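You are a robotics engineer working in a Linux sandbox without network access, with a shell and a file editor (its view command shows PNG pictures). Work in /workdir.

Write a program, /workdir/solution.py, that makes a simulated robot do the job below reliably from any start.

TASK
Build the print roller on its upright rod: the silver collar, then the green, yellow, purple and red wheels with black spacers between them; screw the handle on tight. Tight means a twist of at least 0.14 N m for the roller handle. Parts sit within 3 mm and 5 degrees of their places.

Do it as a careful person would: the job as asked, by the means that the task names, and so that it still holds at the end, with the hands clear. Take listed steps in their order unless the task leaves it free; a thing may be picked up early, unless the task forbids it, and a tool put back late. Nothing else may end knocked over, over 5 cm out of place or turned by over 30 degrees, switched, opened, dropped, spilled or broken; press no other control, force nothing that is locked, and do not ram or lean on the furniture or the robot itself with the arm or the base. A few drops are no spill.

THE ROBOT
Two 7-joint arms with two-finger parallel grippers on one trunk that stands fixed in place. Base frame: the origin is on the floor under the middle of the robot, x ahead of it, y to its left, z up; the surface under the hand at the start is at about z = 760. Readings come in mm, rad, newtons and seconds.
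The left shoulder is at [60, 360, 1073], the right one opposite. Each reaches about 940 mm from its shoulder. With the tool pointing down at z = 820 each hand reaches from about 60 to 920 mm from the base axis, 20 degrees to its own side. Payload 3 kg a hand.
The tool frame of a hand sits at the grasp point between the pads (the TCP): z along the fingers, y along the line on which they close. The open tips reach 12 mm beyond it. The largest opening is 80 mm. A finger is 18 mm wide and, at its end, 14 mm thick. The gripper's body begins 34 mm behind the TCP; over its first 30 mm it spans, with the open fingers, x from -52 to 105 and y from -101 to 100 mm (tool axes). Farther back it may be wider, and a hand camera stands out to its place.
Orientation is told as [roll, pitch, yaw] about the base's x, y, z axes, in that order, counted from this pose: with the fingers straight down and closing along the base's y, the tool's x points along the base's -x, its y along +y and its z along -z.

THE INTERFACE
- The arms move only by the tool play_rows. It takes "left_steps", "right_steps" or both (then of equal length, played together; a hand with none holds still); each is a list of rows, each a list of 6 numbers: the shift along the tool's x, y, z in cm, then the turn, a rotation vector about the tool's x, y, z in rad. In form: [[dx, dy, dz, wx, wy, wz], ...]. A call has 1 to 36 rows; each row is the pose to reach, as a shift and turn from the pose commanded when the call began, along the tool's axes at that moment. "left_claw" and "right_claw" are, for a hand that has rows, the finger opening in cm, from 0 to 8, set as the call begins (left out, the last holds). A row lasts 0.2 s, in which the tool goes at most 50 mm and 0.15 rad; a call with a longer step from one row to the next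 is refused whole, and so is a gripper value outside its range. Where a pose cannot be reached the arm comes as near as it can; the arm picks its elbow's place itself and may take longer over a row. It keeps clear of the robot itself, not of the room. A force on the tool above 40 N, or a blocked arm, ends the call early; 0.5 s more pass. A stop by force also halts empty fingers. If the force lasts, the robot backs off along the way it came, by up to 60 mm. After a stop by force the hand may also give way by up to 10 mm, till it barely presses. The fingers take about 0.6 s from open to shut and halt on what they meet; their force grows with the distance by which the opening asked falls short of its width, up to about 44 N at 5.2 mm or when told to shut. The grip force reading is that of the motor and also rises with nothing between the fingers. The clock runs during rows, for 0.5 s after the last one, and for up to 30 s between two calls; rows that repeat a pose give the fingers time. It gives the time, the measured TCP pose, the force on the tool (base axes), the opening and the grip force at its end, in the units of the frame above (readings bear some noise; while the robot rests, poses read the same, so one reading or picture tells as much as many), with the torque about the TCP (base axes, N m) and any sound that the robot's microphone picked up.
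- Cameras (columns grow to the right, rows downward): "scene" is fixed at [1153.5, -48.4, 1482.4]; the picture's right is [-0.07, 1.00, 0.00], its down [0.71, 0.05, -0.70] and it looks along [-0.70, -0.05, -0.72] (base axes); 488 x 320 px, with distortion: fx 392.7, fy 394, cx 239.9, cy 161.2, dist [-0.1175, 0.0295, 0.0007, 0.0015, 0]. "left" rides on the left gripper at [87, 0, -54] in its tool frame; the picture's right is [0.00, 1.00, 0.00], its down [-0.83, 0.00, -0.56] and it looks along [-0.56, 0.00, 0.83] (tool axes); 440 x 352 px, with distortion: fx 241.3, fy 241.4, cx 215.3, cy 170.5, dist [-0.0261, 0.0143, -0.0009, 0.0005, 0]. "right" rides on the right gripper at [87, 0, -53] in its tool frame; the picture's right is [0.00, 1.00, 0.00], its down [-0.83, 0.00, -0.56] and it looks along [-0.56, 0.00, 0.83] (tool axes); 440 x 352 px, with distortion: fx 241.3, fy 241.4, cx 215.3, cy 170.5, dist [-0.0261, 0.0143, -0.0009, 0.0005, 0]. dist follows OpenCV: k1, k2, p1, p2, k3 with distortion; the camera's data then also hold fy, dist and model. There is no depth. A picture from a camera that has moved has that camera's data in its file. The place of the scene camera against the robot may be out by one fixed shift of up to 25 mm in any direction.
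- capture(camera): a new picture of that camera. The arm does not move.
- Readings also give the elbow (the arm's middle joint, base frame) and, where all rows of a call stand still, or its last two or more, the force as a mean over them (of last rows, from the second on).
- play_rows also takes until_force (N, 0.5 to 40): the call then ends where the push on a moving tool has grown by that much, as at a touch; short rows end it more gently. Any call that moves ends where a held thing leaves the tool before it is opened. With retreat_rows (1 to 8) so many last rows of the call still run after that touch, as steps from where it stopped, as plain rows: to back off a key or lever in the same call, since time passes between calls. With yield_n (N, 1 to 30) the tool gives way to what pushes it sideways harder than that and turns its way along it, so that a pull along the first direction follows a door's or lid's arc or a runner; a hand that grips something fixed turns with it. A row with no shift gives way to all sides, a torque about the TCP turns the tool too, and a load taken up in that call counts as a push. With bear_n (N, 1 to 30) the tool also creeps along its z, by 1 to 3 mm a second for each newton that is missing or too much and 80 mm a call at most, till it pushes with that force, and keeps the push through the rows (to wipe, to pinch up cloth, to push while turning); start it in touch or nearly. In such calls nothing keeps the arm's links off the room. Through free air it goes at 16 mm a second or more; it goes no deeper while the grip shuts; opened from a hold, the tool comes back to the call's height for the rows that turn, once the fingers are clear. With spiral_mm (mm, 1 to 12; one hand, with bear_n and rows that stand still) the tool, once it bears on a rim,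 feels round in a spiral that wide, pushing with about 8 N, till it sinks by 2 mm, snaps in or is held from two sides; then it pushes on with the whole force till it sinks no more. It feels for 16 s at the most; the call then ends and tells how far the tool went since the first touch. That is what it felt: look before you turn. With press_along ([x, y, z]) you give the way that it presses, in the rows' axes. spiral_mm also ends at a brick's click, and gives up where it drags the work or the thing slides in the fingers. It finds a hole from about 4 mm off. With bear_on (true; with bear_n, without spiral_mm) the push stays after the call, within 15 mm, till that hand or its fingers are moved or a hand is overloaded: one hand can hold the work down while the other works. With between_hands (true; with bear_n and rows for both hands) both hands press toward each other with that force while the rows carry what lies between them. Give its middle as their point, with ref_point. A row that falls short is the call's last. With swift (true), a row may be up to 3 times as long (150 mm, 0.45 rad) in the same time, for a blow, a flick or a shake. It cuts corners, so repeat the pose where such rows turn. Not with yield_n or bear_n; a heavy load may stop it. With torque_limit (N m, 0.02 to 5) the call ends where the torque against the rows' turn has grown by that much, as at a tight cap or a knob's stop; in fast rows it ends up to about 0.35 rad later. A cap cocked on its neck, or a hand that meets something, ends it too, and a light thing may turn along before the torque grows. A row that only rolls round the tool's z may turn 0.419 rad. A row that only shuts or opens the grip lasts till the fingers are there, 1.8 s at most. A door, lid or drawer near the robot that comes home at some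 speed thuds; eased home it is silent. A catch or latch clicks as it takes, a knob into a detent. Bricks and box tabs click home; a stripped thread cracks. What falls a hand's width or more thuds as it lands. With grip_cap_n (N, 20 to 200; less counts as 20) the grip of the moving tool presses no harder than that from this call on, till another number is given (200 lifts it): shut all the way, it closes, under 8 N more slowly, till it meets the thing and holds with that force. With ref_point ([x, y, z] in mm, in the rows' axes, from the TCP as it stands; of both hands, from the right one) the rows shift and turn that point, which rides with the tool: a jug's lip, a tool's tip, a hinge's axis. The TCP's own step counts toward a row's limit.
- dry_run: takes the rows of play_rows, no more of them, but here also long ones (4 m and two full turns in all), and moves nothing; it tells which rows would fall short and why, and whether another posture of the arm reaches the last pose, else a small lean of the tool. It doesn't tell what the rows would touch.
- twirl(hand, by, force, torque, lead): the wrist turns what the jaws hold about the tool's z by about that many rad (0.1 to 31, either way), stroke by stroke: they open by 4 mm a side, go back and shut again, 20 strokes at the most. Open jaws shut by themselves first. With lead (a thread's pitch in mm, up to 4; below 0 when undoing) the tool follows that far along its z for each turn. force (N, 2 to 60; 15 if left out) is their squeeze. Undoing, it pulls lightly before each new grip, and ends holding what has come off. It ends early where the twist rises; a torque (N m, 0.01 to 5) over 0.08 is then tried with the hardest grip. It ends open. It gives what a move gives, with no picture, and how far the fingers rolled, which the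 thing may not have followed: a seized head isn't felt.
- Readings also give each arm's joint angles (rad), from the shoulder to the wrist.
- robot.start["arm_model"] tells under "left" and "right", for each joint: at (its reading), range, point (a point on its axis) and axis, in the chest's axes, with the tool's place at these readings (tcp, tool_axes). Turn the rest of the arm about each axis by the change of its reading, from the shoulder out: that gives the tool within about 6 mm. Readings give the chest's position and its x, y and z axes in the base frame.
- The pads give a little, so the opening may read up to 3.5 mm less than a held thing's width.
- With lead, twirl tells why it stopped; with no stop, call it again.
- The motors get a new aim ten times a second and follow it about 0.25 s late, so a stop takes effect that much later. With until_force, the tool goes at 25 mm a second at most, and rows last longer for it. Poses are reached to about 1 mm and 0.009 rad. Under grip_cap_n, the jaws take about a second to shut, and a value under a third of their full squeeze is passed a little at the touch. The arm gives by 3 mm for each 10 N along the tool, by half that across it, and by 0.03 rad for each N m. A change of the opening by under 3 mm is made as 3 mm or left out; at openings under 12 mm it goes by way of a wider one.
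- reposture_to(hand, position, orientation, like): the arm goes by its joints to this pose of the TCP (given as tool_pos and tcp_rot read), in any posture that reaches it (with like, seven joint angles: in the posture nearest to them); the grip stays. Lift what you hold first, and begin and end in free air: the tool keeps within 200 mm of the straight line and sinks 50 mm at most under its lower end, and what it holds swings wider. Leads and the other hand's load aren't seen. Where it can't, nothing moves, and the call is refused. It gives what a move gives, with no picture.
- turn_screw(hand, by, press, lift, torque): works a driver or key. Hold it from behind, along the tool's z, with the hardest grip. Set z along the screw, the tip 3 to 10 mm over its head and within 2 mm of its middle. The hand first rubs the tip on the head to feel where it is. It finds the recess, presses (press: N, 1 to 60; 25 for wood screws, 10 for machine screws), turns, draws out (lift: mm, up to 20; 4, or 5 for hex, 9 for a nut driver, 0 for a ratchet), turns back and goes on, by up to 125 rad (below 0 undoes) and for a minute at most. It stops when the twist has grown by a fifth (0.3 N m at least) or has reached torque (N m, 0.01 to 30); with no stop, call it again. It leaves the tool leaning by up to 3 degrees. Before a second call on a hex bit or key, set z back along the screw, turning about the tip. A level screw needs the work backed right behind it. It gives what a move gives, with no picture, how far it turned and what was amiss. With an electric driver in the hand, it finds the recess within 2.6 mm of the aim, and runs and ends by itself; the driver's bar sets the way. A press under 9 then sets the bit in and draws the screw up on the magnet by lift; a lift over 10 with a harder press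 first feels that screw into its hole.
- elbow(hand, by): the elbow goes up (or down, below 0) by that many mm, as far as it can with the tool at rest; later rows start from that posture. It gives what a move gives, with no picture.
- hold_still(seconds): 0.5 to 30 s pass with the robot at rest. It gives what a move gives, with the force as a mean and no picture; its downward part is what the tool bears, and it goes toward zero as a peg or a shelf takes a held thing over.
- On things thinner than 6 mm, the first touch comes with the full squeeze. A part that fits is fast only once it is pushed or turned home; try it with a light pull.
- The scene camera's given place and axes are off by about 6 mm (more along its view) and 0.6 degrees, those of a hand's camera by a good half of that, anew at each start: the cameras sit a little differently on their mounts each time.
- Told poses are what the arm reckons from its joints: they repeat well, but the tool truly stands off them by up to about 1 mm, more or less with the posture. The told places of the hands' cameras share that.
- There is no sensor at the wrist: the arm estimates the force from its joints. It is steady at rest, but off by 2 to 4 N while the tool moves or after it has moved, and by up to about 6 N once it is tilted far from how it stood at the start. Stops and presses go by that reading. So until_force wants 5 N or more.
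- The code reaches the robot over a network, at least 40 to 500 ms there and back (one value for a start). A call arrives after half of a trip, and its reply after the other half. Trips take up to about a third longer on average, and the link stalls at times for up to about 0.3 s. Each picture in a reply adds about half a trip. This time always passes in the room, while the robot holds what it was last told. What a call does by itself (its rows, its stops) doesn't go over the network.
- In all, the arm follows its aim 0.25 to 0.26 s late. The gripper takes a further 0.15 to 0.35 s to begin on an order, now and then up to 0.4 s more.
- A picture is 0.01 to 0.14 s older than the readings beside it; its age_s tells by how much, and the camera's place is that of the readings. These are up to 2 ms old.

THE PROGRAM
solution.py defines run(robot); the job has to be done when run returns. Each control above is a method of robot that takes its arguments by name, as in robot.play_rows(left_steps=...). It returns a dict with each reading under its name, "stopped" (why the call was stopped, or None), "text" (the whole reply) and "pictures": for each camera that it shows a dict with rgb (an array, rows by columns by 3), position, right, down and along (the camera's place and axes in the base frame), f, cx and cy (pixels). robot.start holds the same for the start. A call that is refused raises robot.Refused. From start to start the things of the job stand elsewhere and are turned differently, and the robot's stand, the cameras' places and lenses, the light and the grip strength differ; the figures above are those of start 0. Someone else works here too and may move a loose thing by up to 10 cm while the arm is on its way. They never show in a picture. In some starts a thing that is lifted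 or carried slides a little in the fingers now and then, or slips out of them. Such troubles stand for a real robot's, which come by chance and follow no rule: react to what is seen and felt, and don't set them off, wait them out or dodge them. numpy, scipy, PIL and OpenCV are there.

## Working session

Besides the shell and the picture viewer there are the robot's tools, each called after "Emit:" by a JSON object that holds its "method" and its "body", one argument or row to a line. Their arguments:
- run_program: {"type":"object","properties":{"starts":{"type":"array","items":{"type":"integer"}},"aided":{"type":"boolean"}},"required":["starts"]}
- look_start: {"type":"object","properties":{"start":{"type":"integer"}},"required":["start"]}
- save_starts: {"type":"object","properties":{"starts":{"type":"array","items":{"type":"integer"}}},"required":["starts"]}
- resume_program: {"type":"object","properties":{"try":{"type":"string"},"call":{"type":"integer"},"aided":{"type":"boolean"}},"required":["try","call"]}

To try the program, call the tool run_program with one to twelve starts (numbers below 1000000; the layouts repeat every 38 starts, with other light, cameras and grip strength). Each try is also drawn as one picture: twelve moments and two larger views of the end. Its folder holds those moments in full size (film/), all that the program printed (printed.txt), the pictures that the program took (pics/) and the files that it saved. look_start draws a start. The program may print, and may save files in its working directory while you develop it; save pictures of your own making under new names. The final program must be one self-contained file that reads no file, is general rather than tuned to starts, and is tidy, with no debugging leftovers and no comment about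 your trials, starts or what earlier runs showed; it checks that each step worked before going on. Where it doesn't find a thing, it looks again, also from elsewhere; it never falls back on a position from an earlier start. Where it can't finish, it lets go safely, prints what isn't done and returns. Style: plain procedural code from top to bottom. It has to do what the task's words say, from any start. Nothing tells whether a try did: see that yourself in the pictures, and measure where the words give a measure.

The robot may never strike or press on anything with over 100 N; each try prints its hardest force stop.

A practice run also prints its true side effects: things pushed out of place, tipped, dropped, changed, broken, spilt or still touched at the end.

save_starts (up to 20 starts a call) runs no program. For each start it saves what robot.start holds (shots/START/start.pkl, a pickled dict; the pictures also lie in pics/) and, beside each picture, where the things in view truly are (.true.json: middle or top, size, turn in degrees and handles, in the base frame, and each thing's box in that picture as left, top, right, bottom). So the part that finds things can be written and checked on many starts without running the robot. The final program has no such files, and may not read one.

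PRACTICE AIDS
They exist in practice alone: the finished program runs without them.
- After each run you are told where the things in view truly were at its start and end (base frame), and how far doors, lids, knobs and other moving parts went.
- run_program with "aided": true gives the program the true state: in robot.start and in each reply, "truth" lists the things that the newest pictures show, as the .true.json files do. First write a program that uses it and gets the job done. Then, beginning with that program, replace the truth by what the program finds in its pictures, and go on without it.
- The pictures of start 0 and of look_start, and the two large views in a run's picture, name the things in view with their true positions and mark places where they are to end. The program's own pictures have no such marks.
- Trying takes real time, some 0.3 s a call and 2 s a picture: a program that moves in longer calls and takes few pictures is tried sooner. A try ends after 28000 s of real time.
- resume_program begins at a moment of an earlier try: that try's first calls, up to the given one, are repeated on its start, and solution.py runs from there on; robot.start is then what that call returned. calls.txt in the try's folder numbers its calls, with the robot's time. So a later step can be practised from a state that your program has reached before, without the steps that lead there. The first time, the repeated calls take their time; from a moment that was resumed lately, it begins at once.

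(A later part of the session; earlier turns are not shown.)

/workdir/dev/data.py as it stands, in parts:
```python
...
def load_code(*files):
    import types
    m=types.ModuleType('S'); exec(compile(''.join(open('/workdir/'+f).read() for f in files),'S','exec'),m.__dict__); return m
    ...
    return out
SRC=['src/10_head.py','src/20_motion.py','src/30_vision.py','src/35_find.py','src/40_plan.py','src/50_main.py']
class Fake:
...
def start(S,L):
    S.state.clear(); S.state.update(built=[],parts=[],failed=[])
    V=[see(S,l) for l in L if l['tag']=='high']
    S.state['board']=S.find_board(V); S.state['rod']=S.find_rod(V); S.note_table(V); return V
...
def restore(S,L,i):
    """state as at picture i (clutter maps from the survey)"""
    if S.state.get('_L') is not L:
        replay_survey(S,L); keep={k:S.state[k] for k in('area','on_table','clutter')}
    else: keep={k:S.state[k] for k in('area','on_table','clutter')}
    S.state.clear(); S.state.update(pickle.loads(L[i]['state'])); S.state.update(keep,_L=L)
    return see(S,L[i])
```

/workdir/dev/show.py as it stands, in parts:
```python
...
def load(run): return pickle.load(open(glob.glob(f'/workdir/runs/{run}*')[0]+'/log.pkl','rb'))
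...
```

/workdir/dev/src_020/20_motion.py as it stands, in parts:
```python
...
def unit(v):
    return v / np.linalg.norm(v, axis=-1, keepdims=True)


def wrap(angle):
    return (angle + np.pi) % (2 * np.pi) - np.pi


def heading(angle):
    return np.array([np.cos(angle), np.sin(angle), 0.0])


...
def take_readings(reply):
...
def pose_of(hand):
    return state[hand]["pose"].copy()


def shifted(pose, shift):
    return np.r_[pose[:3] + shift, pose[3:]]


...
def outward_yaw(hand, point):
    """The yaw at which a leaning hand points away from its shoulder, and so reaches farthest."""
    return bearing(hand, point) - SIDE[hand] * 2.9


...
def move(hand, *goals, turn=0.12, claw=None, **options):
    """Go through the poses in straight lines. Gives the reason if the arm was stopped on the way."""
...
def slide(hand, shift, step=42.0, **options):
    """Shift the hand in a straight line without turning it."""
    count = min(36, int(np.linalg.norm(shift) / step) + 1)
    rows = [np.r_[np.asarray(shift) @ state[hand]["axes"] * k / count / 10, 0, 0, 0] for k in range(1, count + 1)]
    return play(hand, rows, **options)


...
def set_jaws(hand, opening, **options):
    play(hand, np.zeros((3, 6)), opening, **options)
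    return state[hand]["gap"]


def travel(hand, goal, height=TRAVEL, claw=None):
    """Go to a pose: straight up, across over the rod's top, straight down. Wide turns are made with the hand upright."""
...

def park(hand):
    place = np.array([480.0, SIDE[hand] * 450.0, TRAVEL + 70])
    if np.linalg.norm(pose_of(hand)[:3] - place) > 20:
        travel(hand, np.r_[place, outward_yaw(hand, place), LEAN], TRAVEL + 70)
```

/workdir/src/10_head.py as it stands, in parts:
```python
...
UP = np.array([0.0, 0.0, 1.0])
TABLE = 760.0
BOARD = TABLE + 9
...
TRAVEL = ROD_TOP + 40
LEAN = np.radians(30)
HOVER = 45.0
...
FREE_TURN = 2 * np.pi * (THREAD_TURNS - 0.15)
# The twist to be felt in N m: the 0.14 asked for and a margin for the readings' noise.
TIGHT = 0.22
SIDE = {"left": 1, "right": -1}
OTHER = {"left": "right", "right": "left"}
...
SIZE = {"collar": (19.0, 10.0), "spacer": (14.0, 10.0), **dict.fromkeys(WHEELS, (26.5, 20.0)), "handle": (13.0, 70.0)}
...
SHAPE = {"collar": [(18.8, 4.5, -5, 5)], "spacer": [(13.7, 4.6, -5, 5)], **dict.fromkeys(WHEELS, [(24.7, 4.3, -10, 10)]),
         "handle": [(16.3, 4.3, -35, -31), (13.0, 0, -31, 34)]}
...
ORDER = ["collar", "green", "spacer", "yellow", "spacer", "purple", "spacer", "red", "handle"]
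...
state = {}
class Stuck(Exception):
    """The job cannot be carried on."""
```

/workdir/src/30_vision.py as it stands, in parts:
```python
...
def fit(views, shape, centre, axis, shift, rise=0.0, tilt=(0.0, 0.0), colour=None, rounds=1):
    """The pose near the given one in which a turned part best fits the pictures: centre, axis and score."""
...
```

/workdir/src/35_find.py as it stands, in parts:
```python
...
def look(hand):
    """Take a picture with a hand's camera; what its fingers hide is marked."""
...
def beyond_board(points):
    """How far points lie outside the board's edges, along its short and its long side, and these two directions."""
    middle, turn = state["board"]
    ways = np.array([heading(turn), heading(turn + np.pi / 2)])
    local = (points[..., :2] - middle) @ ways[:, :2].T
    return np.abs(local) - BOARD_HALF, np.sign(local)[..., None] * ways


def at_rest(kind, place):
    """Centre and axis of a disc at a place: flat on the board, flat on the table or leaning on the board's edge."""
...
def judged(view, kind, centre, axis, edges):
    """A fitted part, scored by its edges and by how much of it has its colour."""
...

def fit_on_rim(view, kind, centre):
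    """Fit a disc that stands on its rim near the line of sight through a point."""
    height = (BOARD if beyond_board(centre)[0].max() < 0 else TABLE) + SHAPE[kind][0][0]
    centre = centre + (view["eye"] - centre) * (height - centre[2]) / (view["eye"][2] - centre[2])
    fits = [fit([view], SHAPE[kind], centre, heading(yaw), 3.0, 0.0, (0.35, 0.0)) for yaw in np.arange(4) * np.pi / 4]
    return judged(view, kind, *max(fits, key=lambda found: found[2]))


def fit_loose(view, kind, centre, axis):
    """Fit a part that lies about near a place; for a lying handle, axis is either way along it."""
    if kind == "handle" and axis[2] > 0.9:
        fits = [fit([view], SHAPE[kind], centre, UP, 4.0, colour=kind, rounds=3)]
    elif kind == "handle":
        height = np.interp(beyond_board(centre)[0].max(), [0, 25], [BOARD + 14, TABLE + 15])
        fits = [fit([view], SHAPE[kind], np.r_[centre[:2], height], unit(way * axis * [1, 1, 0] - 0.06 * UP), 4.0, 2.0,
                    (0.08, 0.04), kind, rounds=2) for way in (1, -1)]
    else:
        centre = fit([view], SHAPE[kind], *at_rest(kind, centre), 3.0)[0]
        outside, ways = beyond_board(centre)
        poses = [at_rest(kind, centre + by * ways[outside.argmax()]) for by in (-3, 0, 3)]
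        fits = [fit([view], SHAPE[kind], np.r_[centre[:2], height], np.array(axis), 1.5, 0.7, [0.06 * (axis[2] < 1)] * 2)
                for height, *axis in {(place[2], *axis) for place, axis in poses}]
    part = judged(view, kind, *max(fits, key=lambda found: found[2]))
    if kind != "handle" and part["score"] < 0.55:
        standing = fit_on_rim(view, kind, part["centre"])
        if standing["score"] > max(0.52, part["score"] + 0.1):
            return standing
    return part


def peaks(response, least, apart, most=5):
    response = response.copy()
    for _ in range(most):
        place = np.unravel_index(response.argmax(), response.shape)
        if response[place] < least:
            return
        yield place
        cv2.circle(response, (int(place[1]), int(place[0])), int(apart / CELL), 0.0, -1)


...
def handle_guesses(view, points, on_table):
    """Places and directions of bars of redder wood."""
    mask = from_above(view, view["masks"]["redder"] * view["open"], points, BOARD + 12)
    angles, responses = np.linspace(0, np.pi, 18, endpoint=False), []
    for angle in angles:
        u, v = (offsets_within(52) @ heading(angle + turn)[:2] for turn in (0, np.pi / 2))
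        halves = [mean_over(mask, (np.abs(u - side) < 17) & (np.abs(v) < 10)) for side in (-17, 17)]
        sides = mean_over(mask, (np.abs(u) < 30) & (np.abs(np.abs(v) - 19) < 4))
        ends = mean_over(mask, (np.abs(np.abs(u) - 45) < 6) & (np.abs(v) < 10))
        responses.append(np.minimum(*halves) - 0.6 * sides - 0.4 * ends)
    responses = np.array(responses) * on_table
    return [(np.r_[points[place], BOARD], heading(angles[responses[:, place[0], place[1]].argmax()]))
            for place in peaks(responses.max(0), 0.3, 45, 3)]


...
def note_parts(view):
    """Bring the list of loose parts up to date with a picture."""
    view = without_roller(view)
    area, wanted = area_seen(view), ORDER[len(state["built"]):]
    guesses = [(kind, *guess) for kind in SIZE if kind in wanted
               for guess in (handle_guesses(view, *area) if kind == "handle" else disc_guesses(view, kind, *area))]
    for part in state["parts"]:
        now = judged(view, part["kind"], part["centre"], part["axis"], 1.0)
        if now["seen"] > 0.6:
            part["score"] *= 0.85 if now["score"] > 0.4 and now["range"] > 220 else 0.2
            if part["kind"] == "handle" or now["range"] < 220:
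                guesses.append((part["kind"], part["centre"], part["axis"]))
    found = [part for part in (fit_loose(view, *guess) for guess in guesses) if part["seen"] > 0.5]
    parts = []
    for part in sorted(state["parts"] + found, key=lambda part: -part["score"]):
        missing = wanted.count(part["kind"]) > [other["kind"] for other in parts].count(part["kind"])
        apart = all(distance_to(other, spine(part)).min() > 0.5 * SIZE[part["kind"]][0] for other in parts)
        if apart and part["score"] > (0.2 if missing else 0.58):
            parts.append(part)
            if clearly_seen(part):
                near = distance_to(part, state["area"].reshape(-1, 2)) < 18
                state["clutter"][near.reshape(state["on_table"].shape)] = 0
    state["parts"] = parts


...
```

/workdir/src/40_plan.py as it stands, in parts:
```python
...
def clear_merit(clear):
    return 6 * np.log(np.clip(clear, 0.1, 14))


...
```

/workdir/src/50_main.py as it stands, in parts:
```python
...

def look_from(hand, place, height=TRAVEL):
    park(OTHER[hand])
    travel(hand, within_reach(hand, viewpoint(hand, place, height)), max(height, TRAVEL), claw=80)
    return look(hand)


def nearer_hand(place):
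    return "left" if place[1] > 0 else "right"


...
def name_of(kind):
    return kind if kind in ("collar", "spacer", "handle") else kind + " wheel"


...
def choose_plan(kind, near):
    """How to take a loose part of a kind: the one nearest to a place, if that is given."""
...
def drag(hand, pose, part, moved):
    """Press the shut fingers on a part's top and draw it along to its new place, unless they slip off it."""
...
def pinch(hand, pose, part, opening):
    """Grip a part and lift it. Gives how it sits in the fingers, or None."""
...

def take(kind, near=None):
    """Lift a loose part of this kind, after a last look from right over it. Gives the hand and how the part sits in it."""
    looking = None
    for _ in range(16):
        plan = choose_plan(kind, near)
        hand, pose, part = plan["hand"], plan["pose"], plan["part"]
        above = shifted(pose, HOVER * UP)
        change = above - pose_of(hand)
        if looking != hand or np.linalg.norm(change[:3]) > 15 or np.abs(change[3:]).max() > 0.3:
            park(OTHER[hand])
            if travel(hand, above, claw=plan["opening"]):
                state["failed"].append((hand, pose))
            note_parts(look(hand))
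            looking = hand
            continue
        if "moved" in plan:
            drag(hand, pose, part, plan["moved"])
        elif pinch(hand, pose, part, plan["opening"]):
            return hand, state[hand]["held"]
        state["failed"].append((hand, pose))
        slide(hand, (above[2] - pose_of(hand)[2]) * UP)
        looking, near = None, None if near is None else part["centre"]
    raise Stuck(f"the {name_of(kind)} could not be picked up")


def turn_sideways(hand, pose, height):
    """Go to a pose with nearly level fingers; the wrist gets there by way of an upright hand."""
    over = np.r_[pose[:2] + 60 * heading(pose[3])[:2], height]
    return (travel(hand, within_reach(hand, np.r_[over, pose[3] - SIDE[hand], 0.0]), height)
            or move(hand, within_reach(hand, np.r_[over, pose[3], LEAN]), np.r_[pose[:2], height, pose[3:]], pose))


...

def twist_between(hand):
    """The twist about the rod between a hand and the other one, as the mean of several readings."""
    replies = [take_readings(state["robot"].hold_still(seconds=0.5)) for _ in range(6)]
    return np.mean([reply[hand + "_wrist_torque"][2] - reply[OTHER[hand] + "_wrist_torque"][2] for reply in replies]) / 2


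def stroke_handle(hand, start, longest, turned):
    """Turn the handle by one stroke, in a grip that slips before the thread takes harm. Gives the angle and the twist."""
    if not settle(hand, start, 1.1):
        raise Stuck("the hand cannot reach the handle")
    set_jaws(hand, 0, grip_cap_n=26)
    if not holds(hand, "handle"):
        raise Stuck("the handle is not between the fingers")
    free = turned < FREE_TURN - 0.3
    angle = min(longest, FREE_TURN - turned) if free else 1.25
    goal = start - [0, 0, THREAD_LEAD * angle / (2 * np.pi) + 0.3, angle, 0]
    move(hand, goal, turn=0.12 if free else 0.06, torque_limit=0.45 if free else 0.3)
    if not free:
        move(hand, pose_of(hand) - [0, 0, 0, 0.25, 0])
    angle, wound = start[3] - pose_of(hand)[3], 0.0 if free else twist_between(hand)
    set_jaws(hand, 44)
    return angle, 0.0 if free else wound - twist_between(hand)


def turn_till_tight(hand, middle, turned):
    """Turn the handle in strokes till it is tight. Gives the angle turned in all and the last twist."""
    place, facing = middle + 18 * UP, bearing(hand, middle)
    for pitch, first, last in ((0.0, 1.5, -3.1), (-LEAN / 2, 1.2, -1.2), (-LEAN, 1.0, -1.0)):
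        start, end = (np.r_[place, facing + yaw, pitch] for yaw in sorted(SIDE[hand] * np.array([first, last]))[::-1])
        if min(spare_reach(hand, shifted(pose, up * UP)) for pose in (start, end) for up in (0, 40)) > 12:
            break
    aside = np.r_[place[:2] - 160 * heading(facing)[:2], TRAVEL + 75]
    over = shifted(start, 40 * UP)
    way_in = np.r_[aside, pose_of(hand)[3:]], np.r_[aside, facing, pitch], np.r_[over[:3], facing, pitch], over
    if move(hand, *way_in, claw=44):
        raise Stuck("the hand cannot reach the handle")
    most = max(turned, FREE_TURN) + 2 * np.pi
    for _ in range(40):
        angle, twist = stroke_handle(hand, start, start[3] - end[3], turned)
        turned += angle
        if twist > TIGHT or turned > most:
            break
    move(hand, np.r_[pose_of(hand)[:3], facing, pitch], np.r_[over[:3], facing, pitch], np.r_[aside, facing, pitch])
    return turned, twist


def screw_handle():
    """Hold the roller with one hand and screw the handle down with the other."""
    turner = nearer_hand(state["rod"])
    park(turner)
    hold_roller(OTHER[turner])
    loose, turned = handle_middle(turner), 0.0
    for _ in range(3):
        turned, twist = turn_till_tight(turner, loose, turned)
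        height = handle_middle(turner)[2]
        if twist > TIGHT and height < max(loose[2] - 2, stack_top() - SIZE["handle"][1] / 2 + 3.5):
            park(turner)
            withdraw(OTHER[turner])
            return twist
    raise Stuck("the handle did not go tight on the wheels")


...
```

```bash
cd /workdir; grep -B1 SHORT runs/021_start24/dbg.txt | cut -c1-150; python3 - <<'E'
p='src/10_head.py'; s=open(p).read()
s=s.replace('''# The twist to be felt in N m: the 0.14 asked for and a margin for the readings' noise.
TIGHT = 0.22
''','''# The twist to be felt in N m: the 0.14 asked for and a margin.
TIGHT = 0.2
PARKED_JOINTS = [0.0, -0.6, -0.2, 2.75, -0.5, 0.5, -2.5]
''')
open(p,'w').write(s)

p='src/20_motion.py'; s=open(p).read()
s=s[:s.index('def park(')]+'''def shoulder_twist(hand):
    """How far the first and third joints have wound against each other, which uses up their travel."""
    joints = state["reply"][hand + "_joint angles"]
    return abs(joints[0] - joints[2])


def park(hand):
    """Take a hand to its side of the table, and its arm back into a plain posture with the elbow up."""
    place = np.array([480.0, SIDE[hand] * 450.0, TRAVEL + 70])
    yaw = outward_yaw(hand, place)
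    for _ in range(4):
        away = np.linalg.norm(pose_of(hand)[:3] - place) > 20
        if not away or not travel(hand, np.r_[place, yaw, LEAN], place[2]):
            break
    else:
        if pose_of(hand)[2] < TRAVEL - 5:
            raise Stuck(f"the {hand} arm cannot be lifted clear")
    if shoulder_twist(hand) > 1.0 or np.linalg.norm(pose_of(hand)[:3] - place) > 20:
        take_readings(state["robot"].reposture_to(hand=hand, position=place.tolist(), like=PARKED_JOINTS,
                                                  orientation=[0.0, float(LEAN), float(wrap(yaw))]))
        state[hand]["pose"][3] = yaw


def make_ready(hand):
    """Get the other hand out of this one's way, and unwind this one's arm if it needs that."""
    park(OTHER[hand])
    if shoulder_twist(hand) > 2.0:
        park(hand)
'''
s=s.replace('''        away = np.linalg.norm(pose_of(hand)[:3] - place) > 20
        if not away or not travel(''','''        if np.linalg.norm(pose_of(hand)[:3] - place) < 20 or not travel(''')
open(p,'w').write(s)

p='src/35_find.py'; s=open(p).read()
old=s[s.index('def fit_on_rim'):s.index('        centre = fit([view], SHAPE[kind], *at_rest(kind, centre), 3.0)[0]')]
new='''def raised(view, point, height):
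    """The point on the same line of sight that lies so high over the board or the table."""
    height += BOARD if beyond_board(point)[0].max() < 0 else TABLE
    return point + (view["eye"] - point) * (height - point[2]) / (view["eye"][2] - point[2])


def fit_on_rim(view, kind, centre):
    """Fit a disc that stands on its rim."""
    centre = raised(view, centre, SHAPE[kind][0][0])
    fits = [fit([view], SHAPE[kind], centre, heading(yaw), 3.0, 0.0, (0.35, 0.0)) for yaw in np.arange(4) * np.pi / 4]
    return judged(view, kind, *max(fits, key=lambda found: found[2]))


def fit_handle(view, centre, axis):
    """Fit the handle near a place: standing, or lying either way along a direction."""
    shape, height = SHAPE["handle"], np.interp(beyond_board(centre)[0].max(), [0, 25], [BOARD + 14, TABLE + 15])
    fits = [fit([view], shape, raised(view, centre, SIZE["handle"][1] / 2), UP, 6.0, colour="handle", rounds=3)]
    if axis[2] < 0.9:
        fits += [fit([view], shape, np.r_[centre[:2], height], unit(way * axis * [1, 1, 0] - 0.06 * UP), 4.0, 2.0,
                     (0.08, 0.04), "handle", rounds=2) for way in (1, -1)]
    return max((judged(view, "handle", *found) for found in fits), key=lambda part: part["score"])


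def fit_disc(view, kind, centre):
    """Fit a disc near a place: flat, leaning on the board's edge or standing on its rim."""
'''
s=s.replace(old,new)
old=s[s.index('        centre = fit([view], SHAPE[kind], *at_rest(kind, centre), 3.0)[0]'):s.index('def peaks')]
new='''    centre = fit([view], SHAPE[kind], *at_rest(kind, centre), 3.0)[0]
    outside, ways = beyond_board(centre)
    poses = [at_rest(kind, centre + by * ways[outside.argmax()]) for by in (-3, 0, 3)]
    fits = [fit([view], SHAPE[kind], np.r_[centre[:2], height], np.array(axis), 1.5, 0.7, [0.06 * (axis[2] < 1)] * 2)
            for height, *axis in {(place[2], *axis) for place, axis in poses}]
    part = judged(view, kind, *max(fits, key=lambda found: found[2]))
    if part["score"] < 0.55:
        standing = fit_on_rim(view, kind, part["centre"])
        if standing["score"] > max(0.52, part["score"] + 0.1):
            return standing
    return part


'''
s=s.replace(old,new)
s=s.replace('''    found = [part for part in (fit_loose(view, *guess) for guess in guesses) if part["seen"] > 0.5]
''','''    found = [fit_handle(view, centre, axis) if kind == "handle" else fit_disc(view, kind, centre)
             for kind, centre, axis in guesses]
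    found = [part for part in found if part["seen"] > 0.5]
''')
s=s.replace("return [(np.r_[points[place], BOARD], heading(angles","return [(np.r_[points[place], BOARD + 12], heading(angles")
open(p,'w').write(s)

p='src/40_plan.py'; s=open(p).read()
s=s.replace("    return 6 * np.log(np.clip(clear, 0.1, 14))","    return 6 * np.log(np.clip(clear, 0.1, 14)) - 8 * (clear < 3)")
open(p,'w').write(s)

p='src/50_main.py'; s=open(p).read()
s=s.replace('''def look_from(hand, place, height=TRAVEL):
    park(OTHER[hand])
''','''def look_from(hand, place, height=TRAVEL):
    make_ready(hand)
''')
old=s[s.index('def take('):s.index('def turn_sideways')]
new='''def hover_over(kind, near):
    """Hover over a loose part and look, till the plan for taking it holds good from there. Gives that plan."""
    plan = choose_plan(kind, near)
    for count in range(10):
        hand, centre, above = plan["hand"], plan["part"]["centre"], shifted(plan["pose"], HOVER * UP)
        make_ready(hand)
        if travel(hand, above, claw=plan["opening"]):
            state["failed"].append((hand, plan["pose"]))
            park(hand)
            plan = choose_plan(kind, near)
            continue
        note_parts(look(hand))
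        before, plan = plan, choose_plan(kind, near if count < 2 else centre)
        if count >= 2 and np.linalg.norm(plan["part"]["centre"] - centre) < 5:
            plan = {**before, "part": plan["part"], "pose": shifted(before["pose"], plan["part"]["centre"] - centre)}
        change = shifted(plan["pose"], HOVER * UP) - pose_of(hand)
        if plan["hand"] == hand and np.linalg.norm(change[:3]) < 15 and np.abs(change[3:]).max() < 0.3:
            return plan
    raise Stuck(f"no hand could get over the {name_of(kind)}")


def take(kind, near=None):
    """Lift a loose part of this kind. Gives the hand and how the part sits in it."""
    for _ in range(8):
        plan = hover_over(kind, near)
        hand, pose, part = plan["hand"], plan["pose"], plan["part"]
        if "moved" in plan:
            drag(hand, pose, part, plan["moved"])
        elif pinch(hand, pose, part, plan["opening"]):
            return hand, state[hand]["held"]
        state["failed"].append((hand, pose))
        slide(hand, (pose[2] + HOVER - pose_of(hand)[2]) * UP)
        near = None if near is None else part["centre"]
    raise Stuck(f"the {name_of(kind)} could not be picked up")


'''
s=s.replace(old,new)
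old=s[s.index('def twist_between'):s.index('def stroke_handle')]
new='''def twist_between(hand):
    """The twist about the rod that the two hands feel against each other."""
    return (state["reply"][hand + "_wrist_torque"][2] - state["reply"][OTHER[hand] + "_wrist_torque"][2]) / 2


'''
s=s.replace(old,new)
old=s[s.index('    if not free:\n        move(hand, pose_of(hand) - [0, 0, 0, 0.25, 0])'):s.index('def turn_till_tight')]
new='''    twists = []
    for _ in range(0 if free else 2):
        move(hand, pose_of(hand) - [0, 0, 0, 0.15, 0])
        twists.append(twist_between(hand))
    angle = start[3] - pose_of(hand)[3]
    set_jaws(hand, 44)
    return angle, max(twists) - twist_between(hand) if twists else 0.0


'''
s=s.replace(old,new)
s=s.replace('''    turner = nearer_hand(state["rod"])
    park(turner)
''','''    turner = nearer_hand(state["rod"])
    make_ready(OTHER[turner])
''')
open(p,'w').write(s)
E
cat > /tmp/v.py <<'E'
import sys; sys.path.insert(0,'/workdir/dev')
from data import *
import cv2; cv2.setNumThreads(1)
from multiprocessing import Pool
S=load_code(*SRC)
def job(s):
    L=pickle.load(open('/workdir/runs/021_start%d/log.pkl'%s,'rb')); out=[]
    for i,l in enumerate(L):
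        if (2<i<7 or len(pickle.loads(l['state'])['built'])==8) and (l['tag'].startswith('take') or 'look_from<look_for' in l['tag'] or 'survey' in l['tag']) and len(out)<22:
            v=restore(S,L,i); S.state['parts']=[]; S.state['built']=S.ORDER[:8] ; S.note_parts(v)
            t=[t for t in l['truth'] if t['name']=='roller handle']
            if t or S.state['parts']: out.append('%d:%s'%(i,('t%d'%t[0]['tilt']) if t else '-')+''.join(' %.2f%s e%.0f'%(p['score'],'U' if p['axis'][2]>.9 else 'L',np.linalg.norm(p['centre']-t[0]['centre']) if t else 999) for p in S.state['parts']))
    return '%d: '%s+' | '.join(out)
if __name__=='__main__':
    for m in Pool(2).map(job,(24,9,3,2,7,22,6,13),1): print(m)
E
python3 /tmp/v.py
```

```text
  #165 t310 l take<add [685.0, 208.9, 928.6] [-0.01, 0.52, 2.87] F [0.1, -0.7, -0.2] Tz 0.02 0.07 gap 73.0  
SHORT left [684.7, 210.09, 830.16, -3.42, 0.52] [685.0, 208.9, 928.6, -3.41, 0.52]
--
  #167 t314 l take<add [684.3, 209.5, 928.1] [-0.02, 0.52, 2.86] F [-1.4, 0.9, -1.3] Tz -0.02 0.01 gap 73.0  
SHORT left [684.27, 209.76, 830.11, -3.42, 0.52] [684.3, 209.5, 928.1, -3.41, 0.52]
24: 3:t94 0.40L e2 | 4:t94 0.45L e3 | 5:t94 0.45L e2 | 6:t94 0.31U e29 | 46:t94 0.55L e1 | 48:t94 0.46L e2 | 50:t0 0.49U e1 | 52:t0 | 53:t0 | 54:t0 0.60U e1 | 55:t0 0.38U e4 | 56:t0 0.38L e224 | 57:t0 | 58:t0 | 59:t0 | 60:t0 0.62U e1 | 61:t0 0.39U e4 | 62:t0 0.55U e1 | 63:t0 0.58U e1 | 64:t0 0.54U e2 | 65:t0 | 66:t0
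9: 3:t94 | 4:t94 | 5:t94 0.45L e3 | 6:t94 0.53L e1 | 47:t90 0.41L e3 | 48:t90 0.48L e1 | 49:t90 0.42L e2 | 51:t94 0.42L e4 | 52:t94 0.55L e2 | 53:t94 0.25L e1 | 54:t94 0.53L e1 | 55:t94 0.35L e3 | 56:t94 0.37L e2 | 57:t94 0.50L e1 | 58:t94 0.22U e31 | 60:t94 | 62:t0 0.51U e1 | 63:t0 0.54U e1 | 65:t0 | 66:t0 | 67:t0 0.58U e2 | 68:t0 0.32L e22
3: 3:t94 | 4:t94 | 5:t94 0.33L e2 | 6:t94 0.54L e3 | 41:t94 0.67L e1 | 43:t94 0.57L e2 | 45:t0 0.45U e1
2: 3:t94 0.58L e2 | 4:t94 | 5:t94 0.48L e1 | 6:t94 0.50L e2 | 43:t93 0.39L e2 | 45:t94 0.49L e4 | 47:t0 0.52U e1
7: 3:t95 0.24L e329 | 4:t95 | 5:t95 0.59L e3 | 6:t95 0.58L e1 | 39:t94 0.35L e1 | 41:t93 0.59L e1 | 43:t0 0.52U e1
22: 3:t94 0.43L e2 | 4:t94 | 5:t94 0.44L e2 | 6:t94 0.55L e3 | 41:t94 0.62L e1 | 42:t94 0.57L e2 | 43:t94 0.61L e2 | 44:t94 0.55L e2 | 45:t94 0.62L e1 | 46:t94 0.55L e2 | 47:t94 0.61L e1 | 48:t94 0.58L e2 | 49:t94 0.60L e2 | 50:t94 0.61L e2 | 51:t94 0.61L e2 | 52:t94 0.57L e2 | 53:t94 0.61L e1 | 54:t94 0.56L e2 | 55:t94 0.27L e22
6: 3:t94 0.49L e3 | 4:t94 0.53L e1 | 5:t94 0.38L e3 | 6:t94 | 39:t94 0.47L e2 | 40:t94 0.60L e2 | 42:t94 | 44:t0 0.49U e1
13: 3:t94 0.24L e464 | 4:t94 | 5:t94 0.46L e3 | 6:t94 0.52L e4 | 45:t94 0.62L e2 | 47:t0 0.52U e1
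```

```bash
cd /workdir; ls; wc -l src/*.py dev/*.py; cat dev/build.sh; cat src/10_head.py src/20_motion.py
```

```text
dev
pics
runs
shots
solution.py
src
start0
   51 src/10_head.py
  159 src/20_motion.py
  144 src/30_vision.py
  319 src/35_find.py
  295 src/40_plan.py
  407 src/50_main.py
   86 dev/aided_main.py
   18 dev/cam.py
   42 dev/collect.py
   83 dev/data.py
   25 dev/det.py
   14 dev/exp_main.py
   31 dev/kin.py
   47 dev/lib0.py
   14 dev/mont.py
   21 dev/pl.py
   72 dev/shim.py
   14 dev/show.py
   16 dev/summ.py
 1858 total
#!/bin/bash
cd /workdir; cat "$@" > solution.py; python3 -c "import solution"
"""Build the print roller: thread collar, wheels and spacers on the rod, then screw the handle on tight.

Lengths are in mm and angles in rad, in the base frame. A hand's pose is [x, y, z, yaw, pitch]: the jaws
close along a level line, and a positive pitch swings the fingers toward the hand camera's side.
"""
import cv2
import numpy as np
from scipy.spatial.transform import Rotation

UP = np.array([0.0, 0.0, 1.0])
TABLE = 760.0
BOARD = TABLE + 9
BOARD_HALF = np.array([118.0, 280.0])
ROD_OFFSET = 70.0
HOLDER_RADIUS, HOLDER_TOP = 35.0, BOARD + 36
CLUTTER_TOPS = TABLE + np.array([19.0, 33.0, 50.0])
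FLANGE_TOP = BOARD + 70
ROD_TOP = BOARD + 203
TRAVEL = ROD_TOP + 40
LEAN = np.radians(30)
HOVER = 45.0
YAWS = np.radians(np.arange(-180, 180, 8))
PITCHES = np.radians([40, 30, 24, 15, 0, -12, -23])
DRAG_PITCHES = np.radians([12, 22, 30, 40])
STANDING_PITCH = np.radians(74)
THREAD_LEAD, THREAD_TURNS = 1.25, 4
FREE_TURN = 2 * np.pi * (THREAD_TURNS - 0.15)
# The twist to be felt in N m: the 0.14 asked for and a margin.
TIGHT = 0.2
PARKED_JOINTS = [0.0, -0.6, -0.2, 2.75, -0.5, 0.5, -2.5]
SIDE = {"left": 1, "right": -1}
OTHER = {"left": "right", "right": "left"}

WHEELS = ("green", "yellow", "purple", "red")
# The radius and the length of each part.
SIZE = {"collar": (19.0, 10.0), "spacer": (14.0, 10.0), **dict.fromkeys(WHEELS, (26.5, 20.0)), "handle": (13.0, 70.0)}
# What the camera sees of each part: turned sections along its axis as (radius, bore, from, to).
SHAPE = {"collar": [(18.8, 4.5, -5, 5)], "spacer": [(13.7, 4.6, -5, 5)], **dict.fromkeys(WHEELS, [(24.7, 4.3, -10, 10)]),
         "handle": [(16.3, 4.3, -35, -31), (13.0, 0, -31, 34)]}
WHEEL_FACE = [(24.7, 4.3, 9, 10)]
ORDER = ["collar", "green", "spacer", "yellow", "spacer", "purple", "spacer", "red", "handle"]

PAD_CORNERS = np.array([[9.0, 9.3, 9.5], [9.0, -1.3, 9.4], [9.0, 9.3, -4.6], [-9.0, 8.5, -5.2], [-9.0, 1.1, -5.0]])
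CELL = 1.5
RANDOM = np.random.default_rng(1)

state = {}


class Stuck(Exception):
    """The job cannot be carried on."""


# ---------------------------------------------------------------- moving

def unit(v):
    return v / np.linalg.norm(v, axis=-1, keepdims=True)


def wrap(angle):
    return (angle + np.pi) % (2 * np.pi) - np.pi


def heading(angle):
    return np.array([np.cos(angle), np.sin(angle), 0.0])


def tool_axes(yaw, pitch, roll=0.0):
    """The tool's x, y and z as columns."""
    return Rotation.from_euler("xyz", [roll, pitch, yaw]).as_matrix() * [-1, 1, -1]


def take_readings(reply):
    state["reply"] = reply
    for hand in SIDE:
        roll, pitch, yaw = reply[hand + "_tcp_rot"]
        axes = tool_axes(yaw, pitch, roll)
        before = state[hand]["pose"][3] if hand in state else 0.0
        yaw = before + wrap(np.arctan2(-axes[0, 1], axes[1, 1]) - before)
        pose = np.r_[reply[hand + "_tool_pos"], yaw, np.arctan2(axes[2, 0], -axes[2, 2])]
        state.setdefault(hand, {}).update(pose=pose, axes=axes, gap=reply[hand + "_finger_gap"],
                                          force=np.array(reply[hand + "_ft_force"]))
    return reply


def pose_of(hand):
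    return state[hand]["pose"].copy()


def shifted(pose, shift):
    return np.r_[pose[:3] + shift, pose[3:]]


def shoulder(hand):
    return np.array(state["chest"]) + state["arms"][hand]["point"][0]


def bearing(hand, point):
    away = point[:2] - shoulder(hand)[:2]
    return np.arctan2(away[1], away[0])


def outward_yaw(hand, point):
    """The yaw at which a leaning hand points away from its shoulder, and so reaches farthest."""
    return bearing(hand, point) - SIDE[hand] * 2.9


def spare_reach(hand, pose):
    """By how much the wrist stays short of the stretched arm."""
    along = tool_axes(*pose[3:])[:, 2]
    arm = pose[:3] - 207 * along - shoulder(hand)
    across = np.linalg.norm(np.cross(arm, along))
    return 715 - np.hypot(across - 88, arm @ along)


def within_reach(hand, pose):
    """The pose, drawn toward the shoulder if the arm is too short for it."""
    for _ in range(3):
        pose = shifted(pose, -max(0.0, 8 - spare_reach(hand, pose)) * heading(bearing(hand, pose)))
    return pose


def play(hand, rows, claw=None, **options):
    if claw is not None:
        options[hand + "_claw"] = float(np.clip(claw, 0, 80)) / 10
    rows = [[float(v) for v in row] for row in rows]
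    return take_readings(state["robot"].play_rows(**{hand + "_steps": rows}, **options))["stopped"]


def move(hand, *goals, turn=0.12, claw=None, **options):
    """Go through the poses in straight lines. Gives the reason if the arm was stopped on the way."""
    path, last = [], pose_of(hand)
    for goal in goals:
        change = goal - last
        count = int(max(np.linalg.norm(change[:3]) / 42, np.hypot(*change[3:]) / turn)) + 1
        path += [last + change * k / count for k in range(1, count + 1)]
        last = goal
    for first in range(0, len(path), 22):
        origin, axes = pose_of(hand)[:3], state[hand]["axes"]
        poses = path[first:first + 22]
        rows = [np.r_[(pose[:3] - origin) @ axes / 10, Rotation.from_matrix(axes.T @ tool_axes(*pose[3:])).as_rotvec()]
                for pose in poses]
        stopped = play(hand, rows, claw, **options)
        left = poses[-1] - pose_of(hand)
        if stopped or np.linalg.norm(left[:3]) > 7 or np.hypot(*left[3:]) > 0.025:
            return stopped or "fell short"
    return None


def slide(hand, shift, step=42.0, **options):
    """Shift the hand in a straight line without turning it."""
    count = min(36, int(np.linalg.norm(shift) / step) + 1)
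    rows = [np.r_[np.asarray(shift) @ state[hand]["axes"] * k / count / 10, 0, 0, 0] for k in range(1, count + 1)]
    return play(hand, rows, **options)


def settle(hand, goal, within=0.7):
    """Go to a pose nearby and correct what is left."""
    for _ in range(3):
        left = goal - pose_of(hand)
        if np.linalg.norm(left[:3]) < within and np.abs(left[3:]).max() < 0.012:
            break
        if move(hand, goal):
            break
    return np.linalg.norm(goal[:3] - pose_of(hand)[:3]) < 2


def set_jaws(hand, opening, **options):
    play(hand, np.zeros((3, 6)), opening, **options)
    return state[hand]["gap"]


def travel(hand, goal, height=TRAVEL, claw=None):
    """Go to a pose: straight up, across over the rod's top, straight down. Wide turns are made with the hand upright."""
    here = pose_of(hand)
    rise, over = (shifted(pose, UP * max(0.0, height - pose[2])) for pose in (here, goal))
    across = np.linspace(rise, over, 9 if abs(goal[3] - here[3]) > 2 else 5)
    if len(across) > 5:
        across[2:-2, 4] = np.minimum(across[2:-2, 4], 0)
    across = [within_reach(hand, pose) for pose in across[int(rise[2] - here[2] < 1):]]
    return move(hand, *across, *([goal] if np.linalg.norm(goal - across[-1]) > 1 else []), claw=claw)


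def shoulder_twist(hand):
    """How far the first and third joints have wound against each other, which uses up their travel."""
    joints = state["reply"][hand + "_joint angles"]
    return abs(joints[0] - joints[2])


def park(hand):
    """Take a hand to its side of the table, and its arm back into a plain posture with the elbow up."""
    place = np.array([480.0, SIDE[hand] * 450.0, TRAVEL + 70])
    yaw = outward_yaw(hand, place)
    for _ in range(4):
        if np.linalg.norm(pose_of(hand)[:3] - place) < 20 or not travel(hand, np.r_[place, yaw, LEAN], place[2]):
            break
    else:
        if pose_of(hand)[2] < TRAVEL - 5:
            raise Stuck(f"the {hand} arm cannot be lifted clear")
    if shoulder_twist(hand) > 1.0 or np.linalg.norm(pose_of(hand)[:3] - place) > 20:
        take_readings(state["robot"].reposture_to(hand=hand, position=place.tolist(), like=PARKED_JOINTS,
                                                  orientation=[0.0, float(LEAN), float(wrap(yaw))]))
        state[hand]["pose"][3] = yaw


def make_ready(hand):
    """Get the other hand out of this one's way, and unwind this one's arm if it needs that."""
    park(OTHER[hand])
    if shoulder_twist(hand) > 2.0:
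        park(hand)
```

```bash
cd /workdir; cat src/30_vision.py
```

```text
# ---------------------------------------------------------------- seeing

def project(view, points):
    local = np.float32((points - view["eye"]) @ view["lens"])
    return local[..., :2] / np.maximum(local[..., 2:], 1.0)


def sample(image, pixels):
    """The image's values at pixel places; 0 outside it."""
    flat = pixels.reshape(-1, pixels.shape[-2], 2).astype(np.float32)
    return cv2.remap(image, flat, None, cv2.INTER_LINEAR).reshape(pixels.shape[:-1] + image.shape[2:])


def cover(view, points):
    """Mark what lies behind a convex body as hidden."""
    hull = cv2.convexHull(np.clip(project(view, points), -3000, 3000).astype(np.int32))
    cv2.fillConvexPoly(view["open"], hull, 0.0)


def view_of(hand, picture):
    """A picture without lens distortion, with its colour slopes at two scales."""
    lens = np.array([[picture["f"], 0, picture["cx"]], [0, picture["fy"], picture["cy"]], [0, 0, 1]])
    rgb = np.asarray(picture["rgb"], np.float32) / 255
    maps = cv2.initUndistortRectifyMap(lens, np.array(picture["dist"]), None, lens, rgb.shape[1::-1], cv2.CV_32FC1)
    rgb = np.clip(cv2.remap(rgb, *maps, cv2.INTER_CUBIC, borderMode=cv2.BORDER_REPLICATE), 0, 1)
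    level = cv2.GaussianBlur(rgb, (0, 0), 4) + 0.12
    channels = np.float32([[1, 0, 0, 2.5], [0, 1, 0, -2.5], [0, 0, 1, 0]])
    slopes = [[cv2.Scharr(cv2.GaussianBlur(rgb, (0, 0), blur), -1, *order, scale=(blur + 0.8) / 32) / level @ channels
               for order in ((1, 0), (0, 1))] for blur in (1.8, 0.7)]
    return {"rgb": rgb, "slopes": slopes, "open": np.ones(rgb.shape[:2], np.float32),
            "eye": picture["position"] + state[hand]["axes"] @ state[hand].get("mount", np.zeros(3)),
            "lens": (lens @ [picture["right"], picture["down"], picture["along"]]).T}


def edge_score(view, points, tangents, weights, fine):
    """How well the picture's edges follow each of many outlines, from 0 to 1."""
    pixels = project(view, points)
    du, dv = np.moveaxis(project(view, points + 0.2 * tangents) - pixels, -1, 0)[..., None]
    right, down = (sample(slope, pixels) for slope in view["slopes"][fine])
    across, lengthwise = (np.sqrt(np.einsum("...c,...c", slope, slope))
                          for slope in (down * du - right * dv, right * du + down * dv))
    strength = np.maximum(across - lengthwise, 0) / (np.hypot(du, dv)[..., 0] + 1e-6)
    seen = weights * sample(view["open"], pixels)
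    return (seen * strength / (strength + 0.08)).sum(-1) / np.maximum(seen.sum(-1), 0.6 * weights.sum(-1) + 1e-9)


def search(score, spread, rounds=1, doubt=0.01):
    """The small change that scores best, by rounds of a narrowing random search, and its score."""
    results = []
    for _ in range(rounds):
        best, shape = np.zeros(len(spread)), np.eye(len(spread))
        for stage in range(10):
            tries = best + RANDOM.standard_normal((120 if stage else 300, len(spread))) @ shape.T
            tries[0] = best
            values = score(tries * spread, stage > 2) - doubt * (tries ** 2).sum(1)
            order = np.argsort(-values)
            best, near = tries[order[0]], tries[order[:12]] - tries[order[0]]
            shape = np.linalg.cholesky(0.5 * near.T @ near / 12 + 0.15 * shape @ shape.T)
        results.append((best * spread, values[order[0]]))
    return max(results, key=lambda found: found[1])


def straight_edges(corners, count=12):
    """Points and directions along lines given by their ends."""
    starts, ends = np.array(corners, float).transpose(1, 0, 2)
    points = starts + np.linspace(0.1, 0.9, count)[:, None, None] * (ends - starts)
    return points.reshape(-1, 3), np.tile(unit(ends - starts), (count, 1))


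def outline(shape, centres, axes, eye):
    """The edges of a turned part in many poses: points, directions and whether the eye sees them."""
    height = ((eye - centres) * axes).sum(1, keepdims=True)
    toward = eye - centres - height * axes + 1e-6
    away = np.linalg.norm(toward, axis=1, keepdims=True)
    pieces, least_count = [], 40 * (np.hypot(away, height).mean() < 125)
    for radius, bore, low, high in shape:
        for ring in filter(None, (radius, bore)):
            turn = np.linspace(0, 2 * np.pi, max(least_count, int(9 * np.sqrt(ring))), endpoint=False)
            pieces += [(ring, turn, end, 0.0) for end in (low, high)]
        graze = np.arccos(radius / np.maximum(away, radius))
        line = np.linspace(low, high, int((high - low) / 3) + 2)[1:-1]
        pieces += [(radius, side * graze, line, 1.0) for side in (-1, 1)]
    ring, turn, z, straight = np.concatenate([np.broadcast_arrays(*piece, away)[:4] for piece in pieces], axis=2,
                                             dtype=np.float32)
    x, y = ring * np.cos(turn), ring * np.sin(turn)
    dx, dy, dz = np.float32(away) - x, -y, np.float32(height) - z + 1e-6
    closest, seen = -(x * dx + y * dy) / (dx * dx + dy * dy + 1e-9), np.ones(x.shape, bool)
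    for radius, bore, low, high in shape:
        ends = [np.clip((end - z) / dz, 0, 1) for end in (low + 0.3, high - 0.3)]
        nearest = np.clip(closest, np.minimum(*ends), np.maximum(*ends))
        least, first, last = ((x + t * dx) ** 2 + (y + t * dy) ** 2 for t in (nearest, *ends))
        seen &= (ends[0] == ends[1]) | (least > (radius - 0.1) ** 2) | (np.maximum(first, last) < (bore + 0.1) ** 2)
    frame = np.stack([toward / away, np.cross(axes, toward / away), axes], axis=1)
    tangents = np.stack([-np.sin(turn) * (1 - straight), np.cos(turn) * (1 - straight), straight], axis=2)
    return centres[:, None] + np.stack([x, y, z], axis=2) @ frame, tangents @ frame, seen


def square_to(axis):
    """Two directions at right angles to an axis; the first is level."""
    level = unit(np.cross(axis, UP) + [1e-6, 0, 0])
    return np.array([level, np.cross(axis, level)])


def fit(views, shape, centre, axis, shift, rise=0.0, tilt=(0.0, 0.0), colour=None, rounds=1):
    """The pose near the given one in which a turned part best fits the pictures: centre, axis and score."""
    sight = unit(views[0]["eye"] - centre)
    ways = np.vstack([np.eye(3)[:2], sight / max(sight[2], 0.4)])

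    def poses(changes):
        return centre + changes[:, :3] @ ways, unit(axis + changes[:, 3:] @ square_to(axis))

    def score(changes, fine):
        centres, axes = poses(changes)
        total = 0.0
        for view in views:
            points, tangents, seen = outline(shape, centres, axes, view["eye"])
            total += edge_score(view, points, tangents, seen, fine)
            if colour:
                inside = project(view, 0.92 * points + 0.08 * centres[:, None])
                total -= 0.5 * (sample(view["open"], inside) * (1 - sample(view["masks"][colour], inside))).mean(1)
        return total / len(views)

    change, value = search(score, np.r_[shift, shift, rise, tilt], rounds)
    centres, axes = poses(change[None])
    return centres[0], axes[0], value


def calibrate(hand, picture):
    """Find how the camera sits on its mount from the edges of the finger pads."""
    view = view_of(hand, picture)
    corners = PAD_CORNERS + [0, state[hand]["gap"] / 2, 0]
    sides = corners[[[0, 1], [0, 2], [2, 3], [3, 4]]]
    points, tangents = (v @ state[hand]["axes"].T for v in straight_edges(np.vstack([sides, sides * [1, -1, 1]])))

    def score(changes, fine):
        moved = pose_of(hand)[:3] + points - (changes @ state[hand]["axes"].T)[:, None]
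        return edge_score(view, moved, tangents, np.ones(moved.shape[:2]), fine)

    change, value = search(score, np.full(3, 4.0), 4, 0.004)
    if value > 0.65:
        state[hand]["mount"] = change
    return value
```

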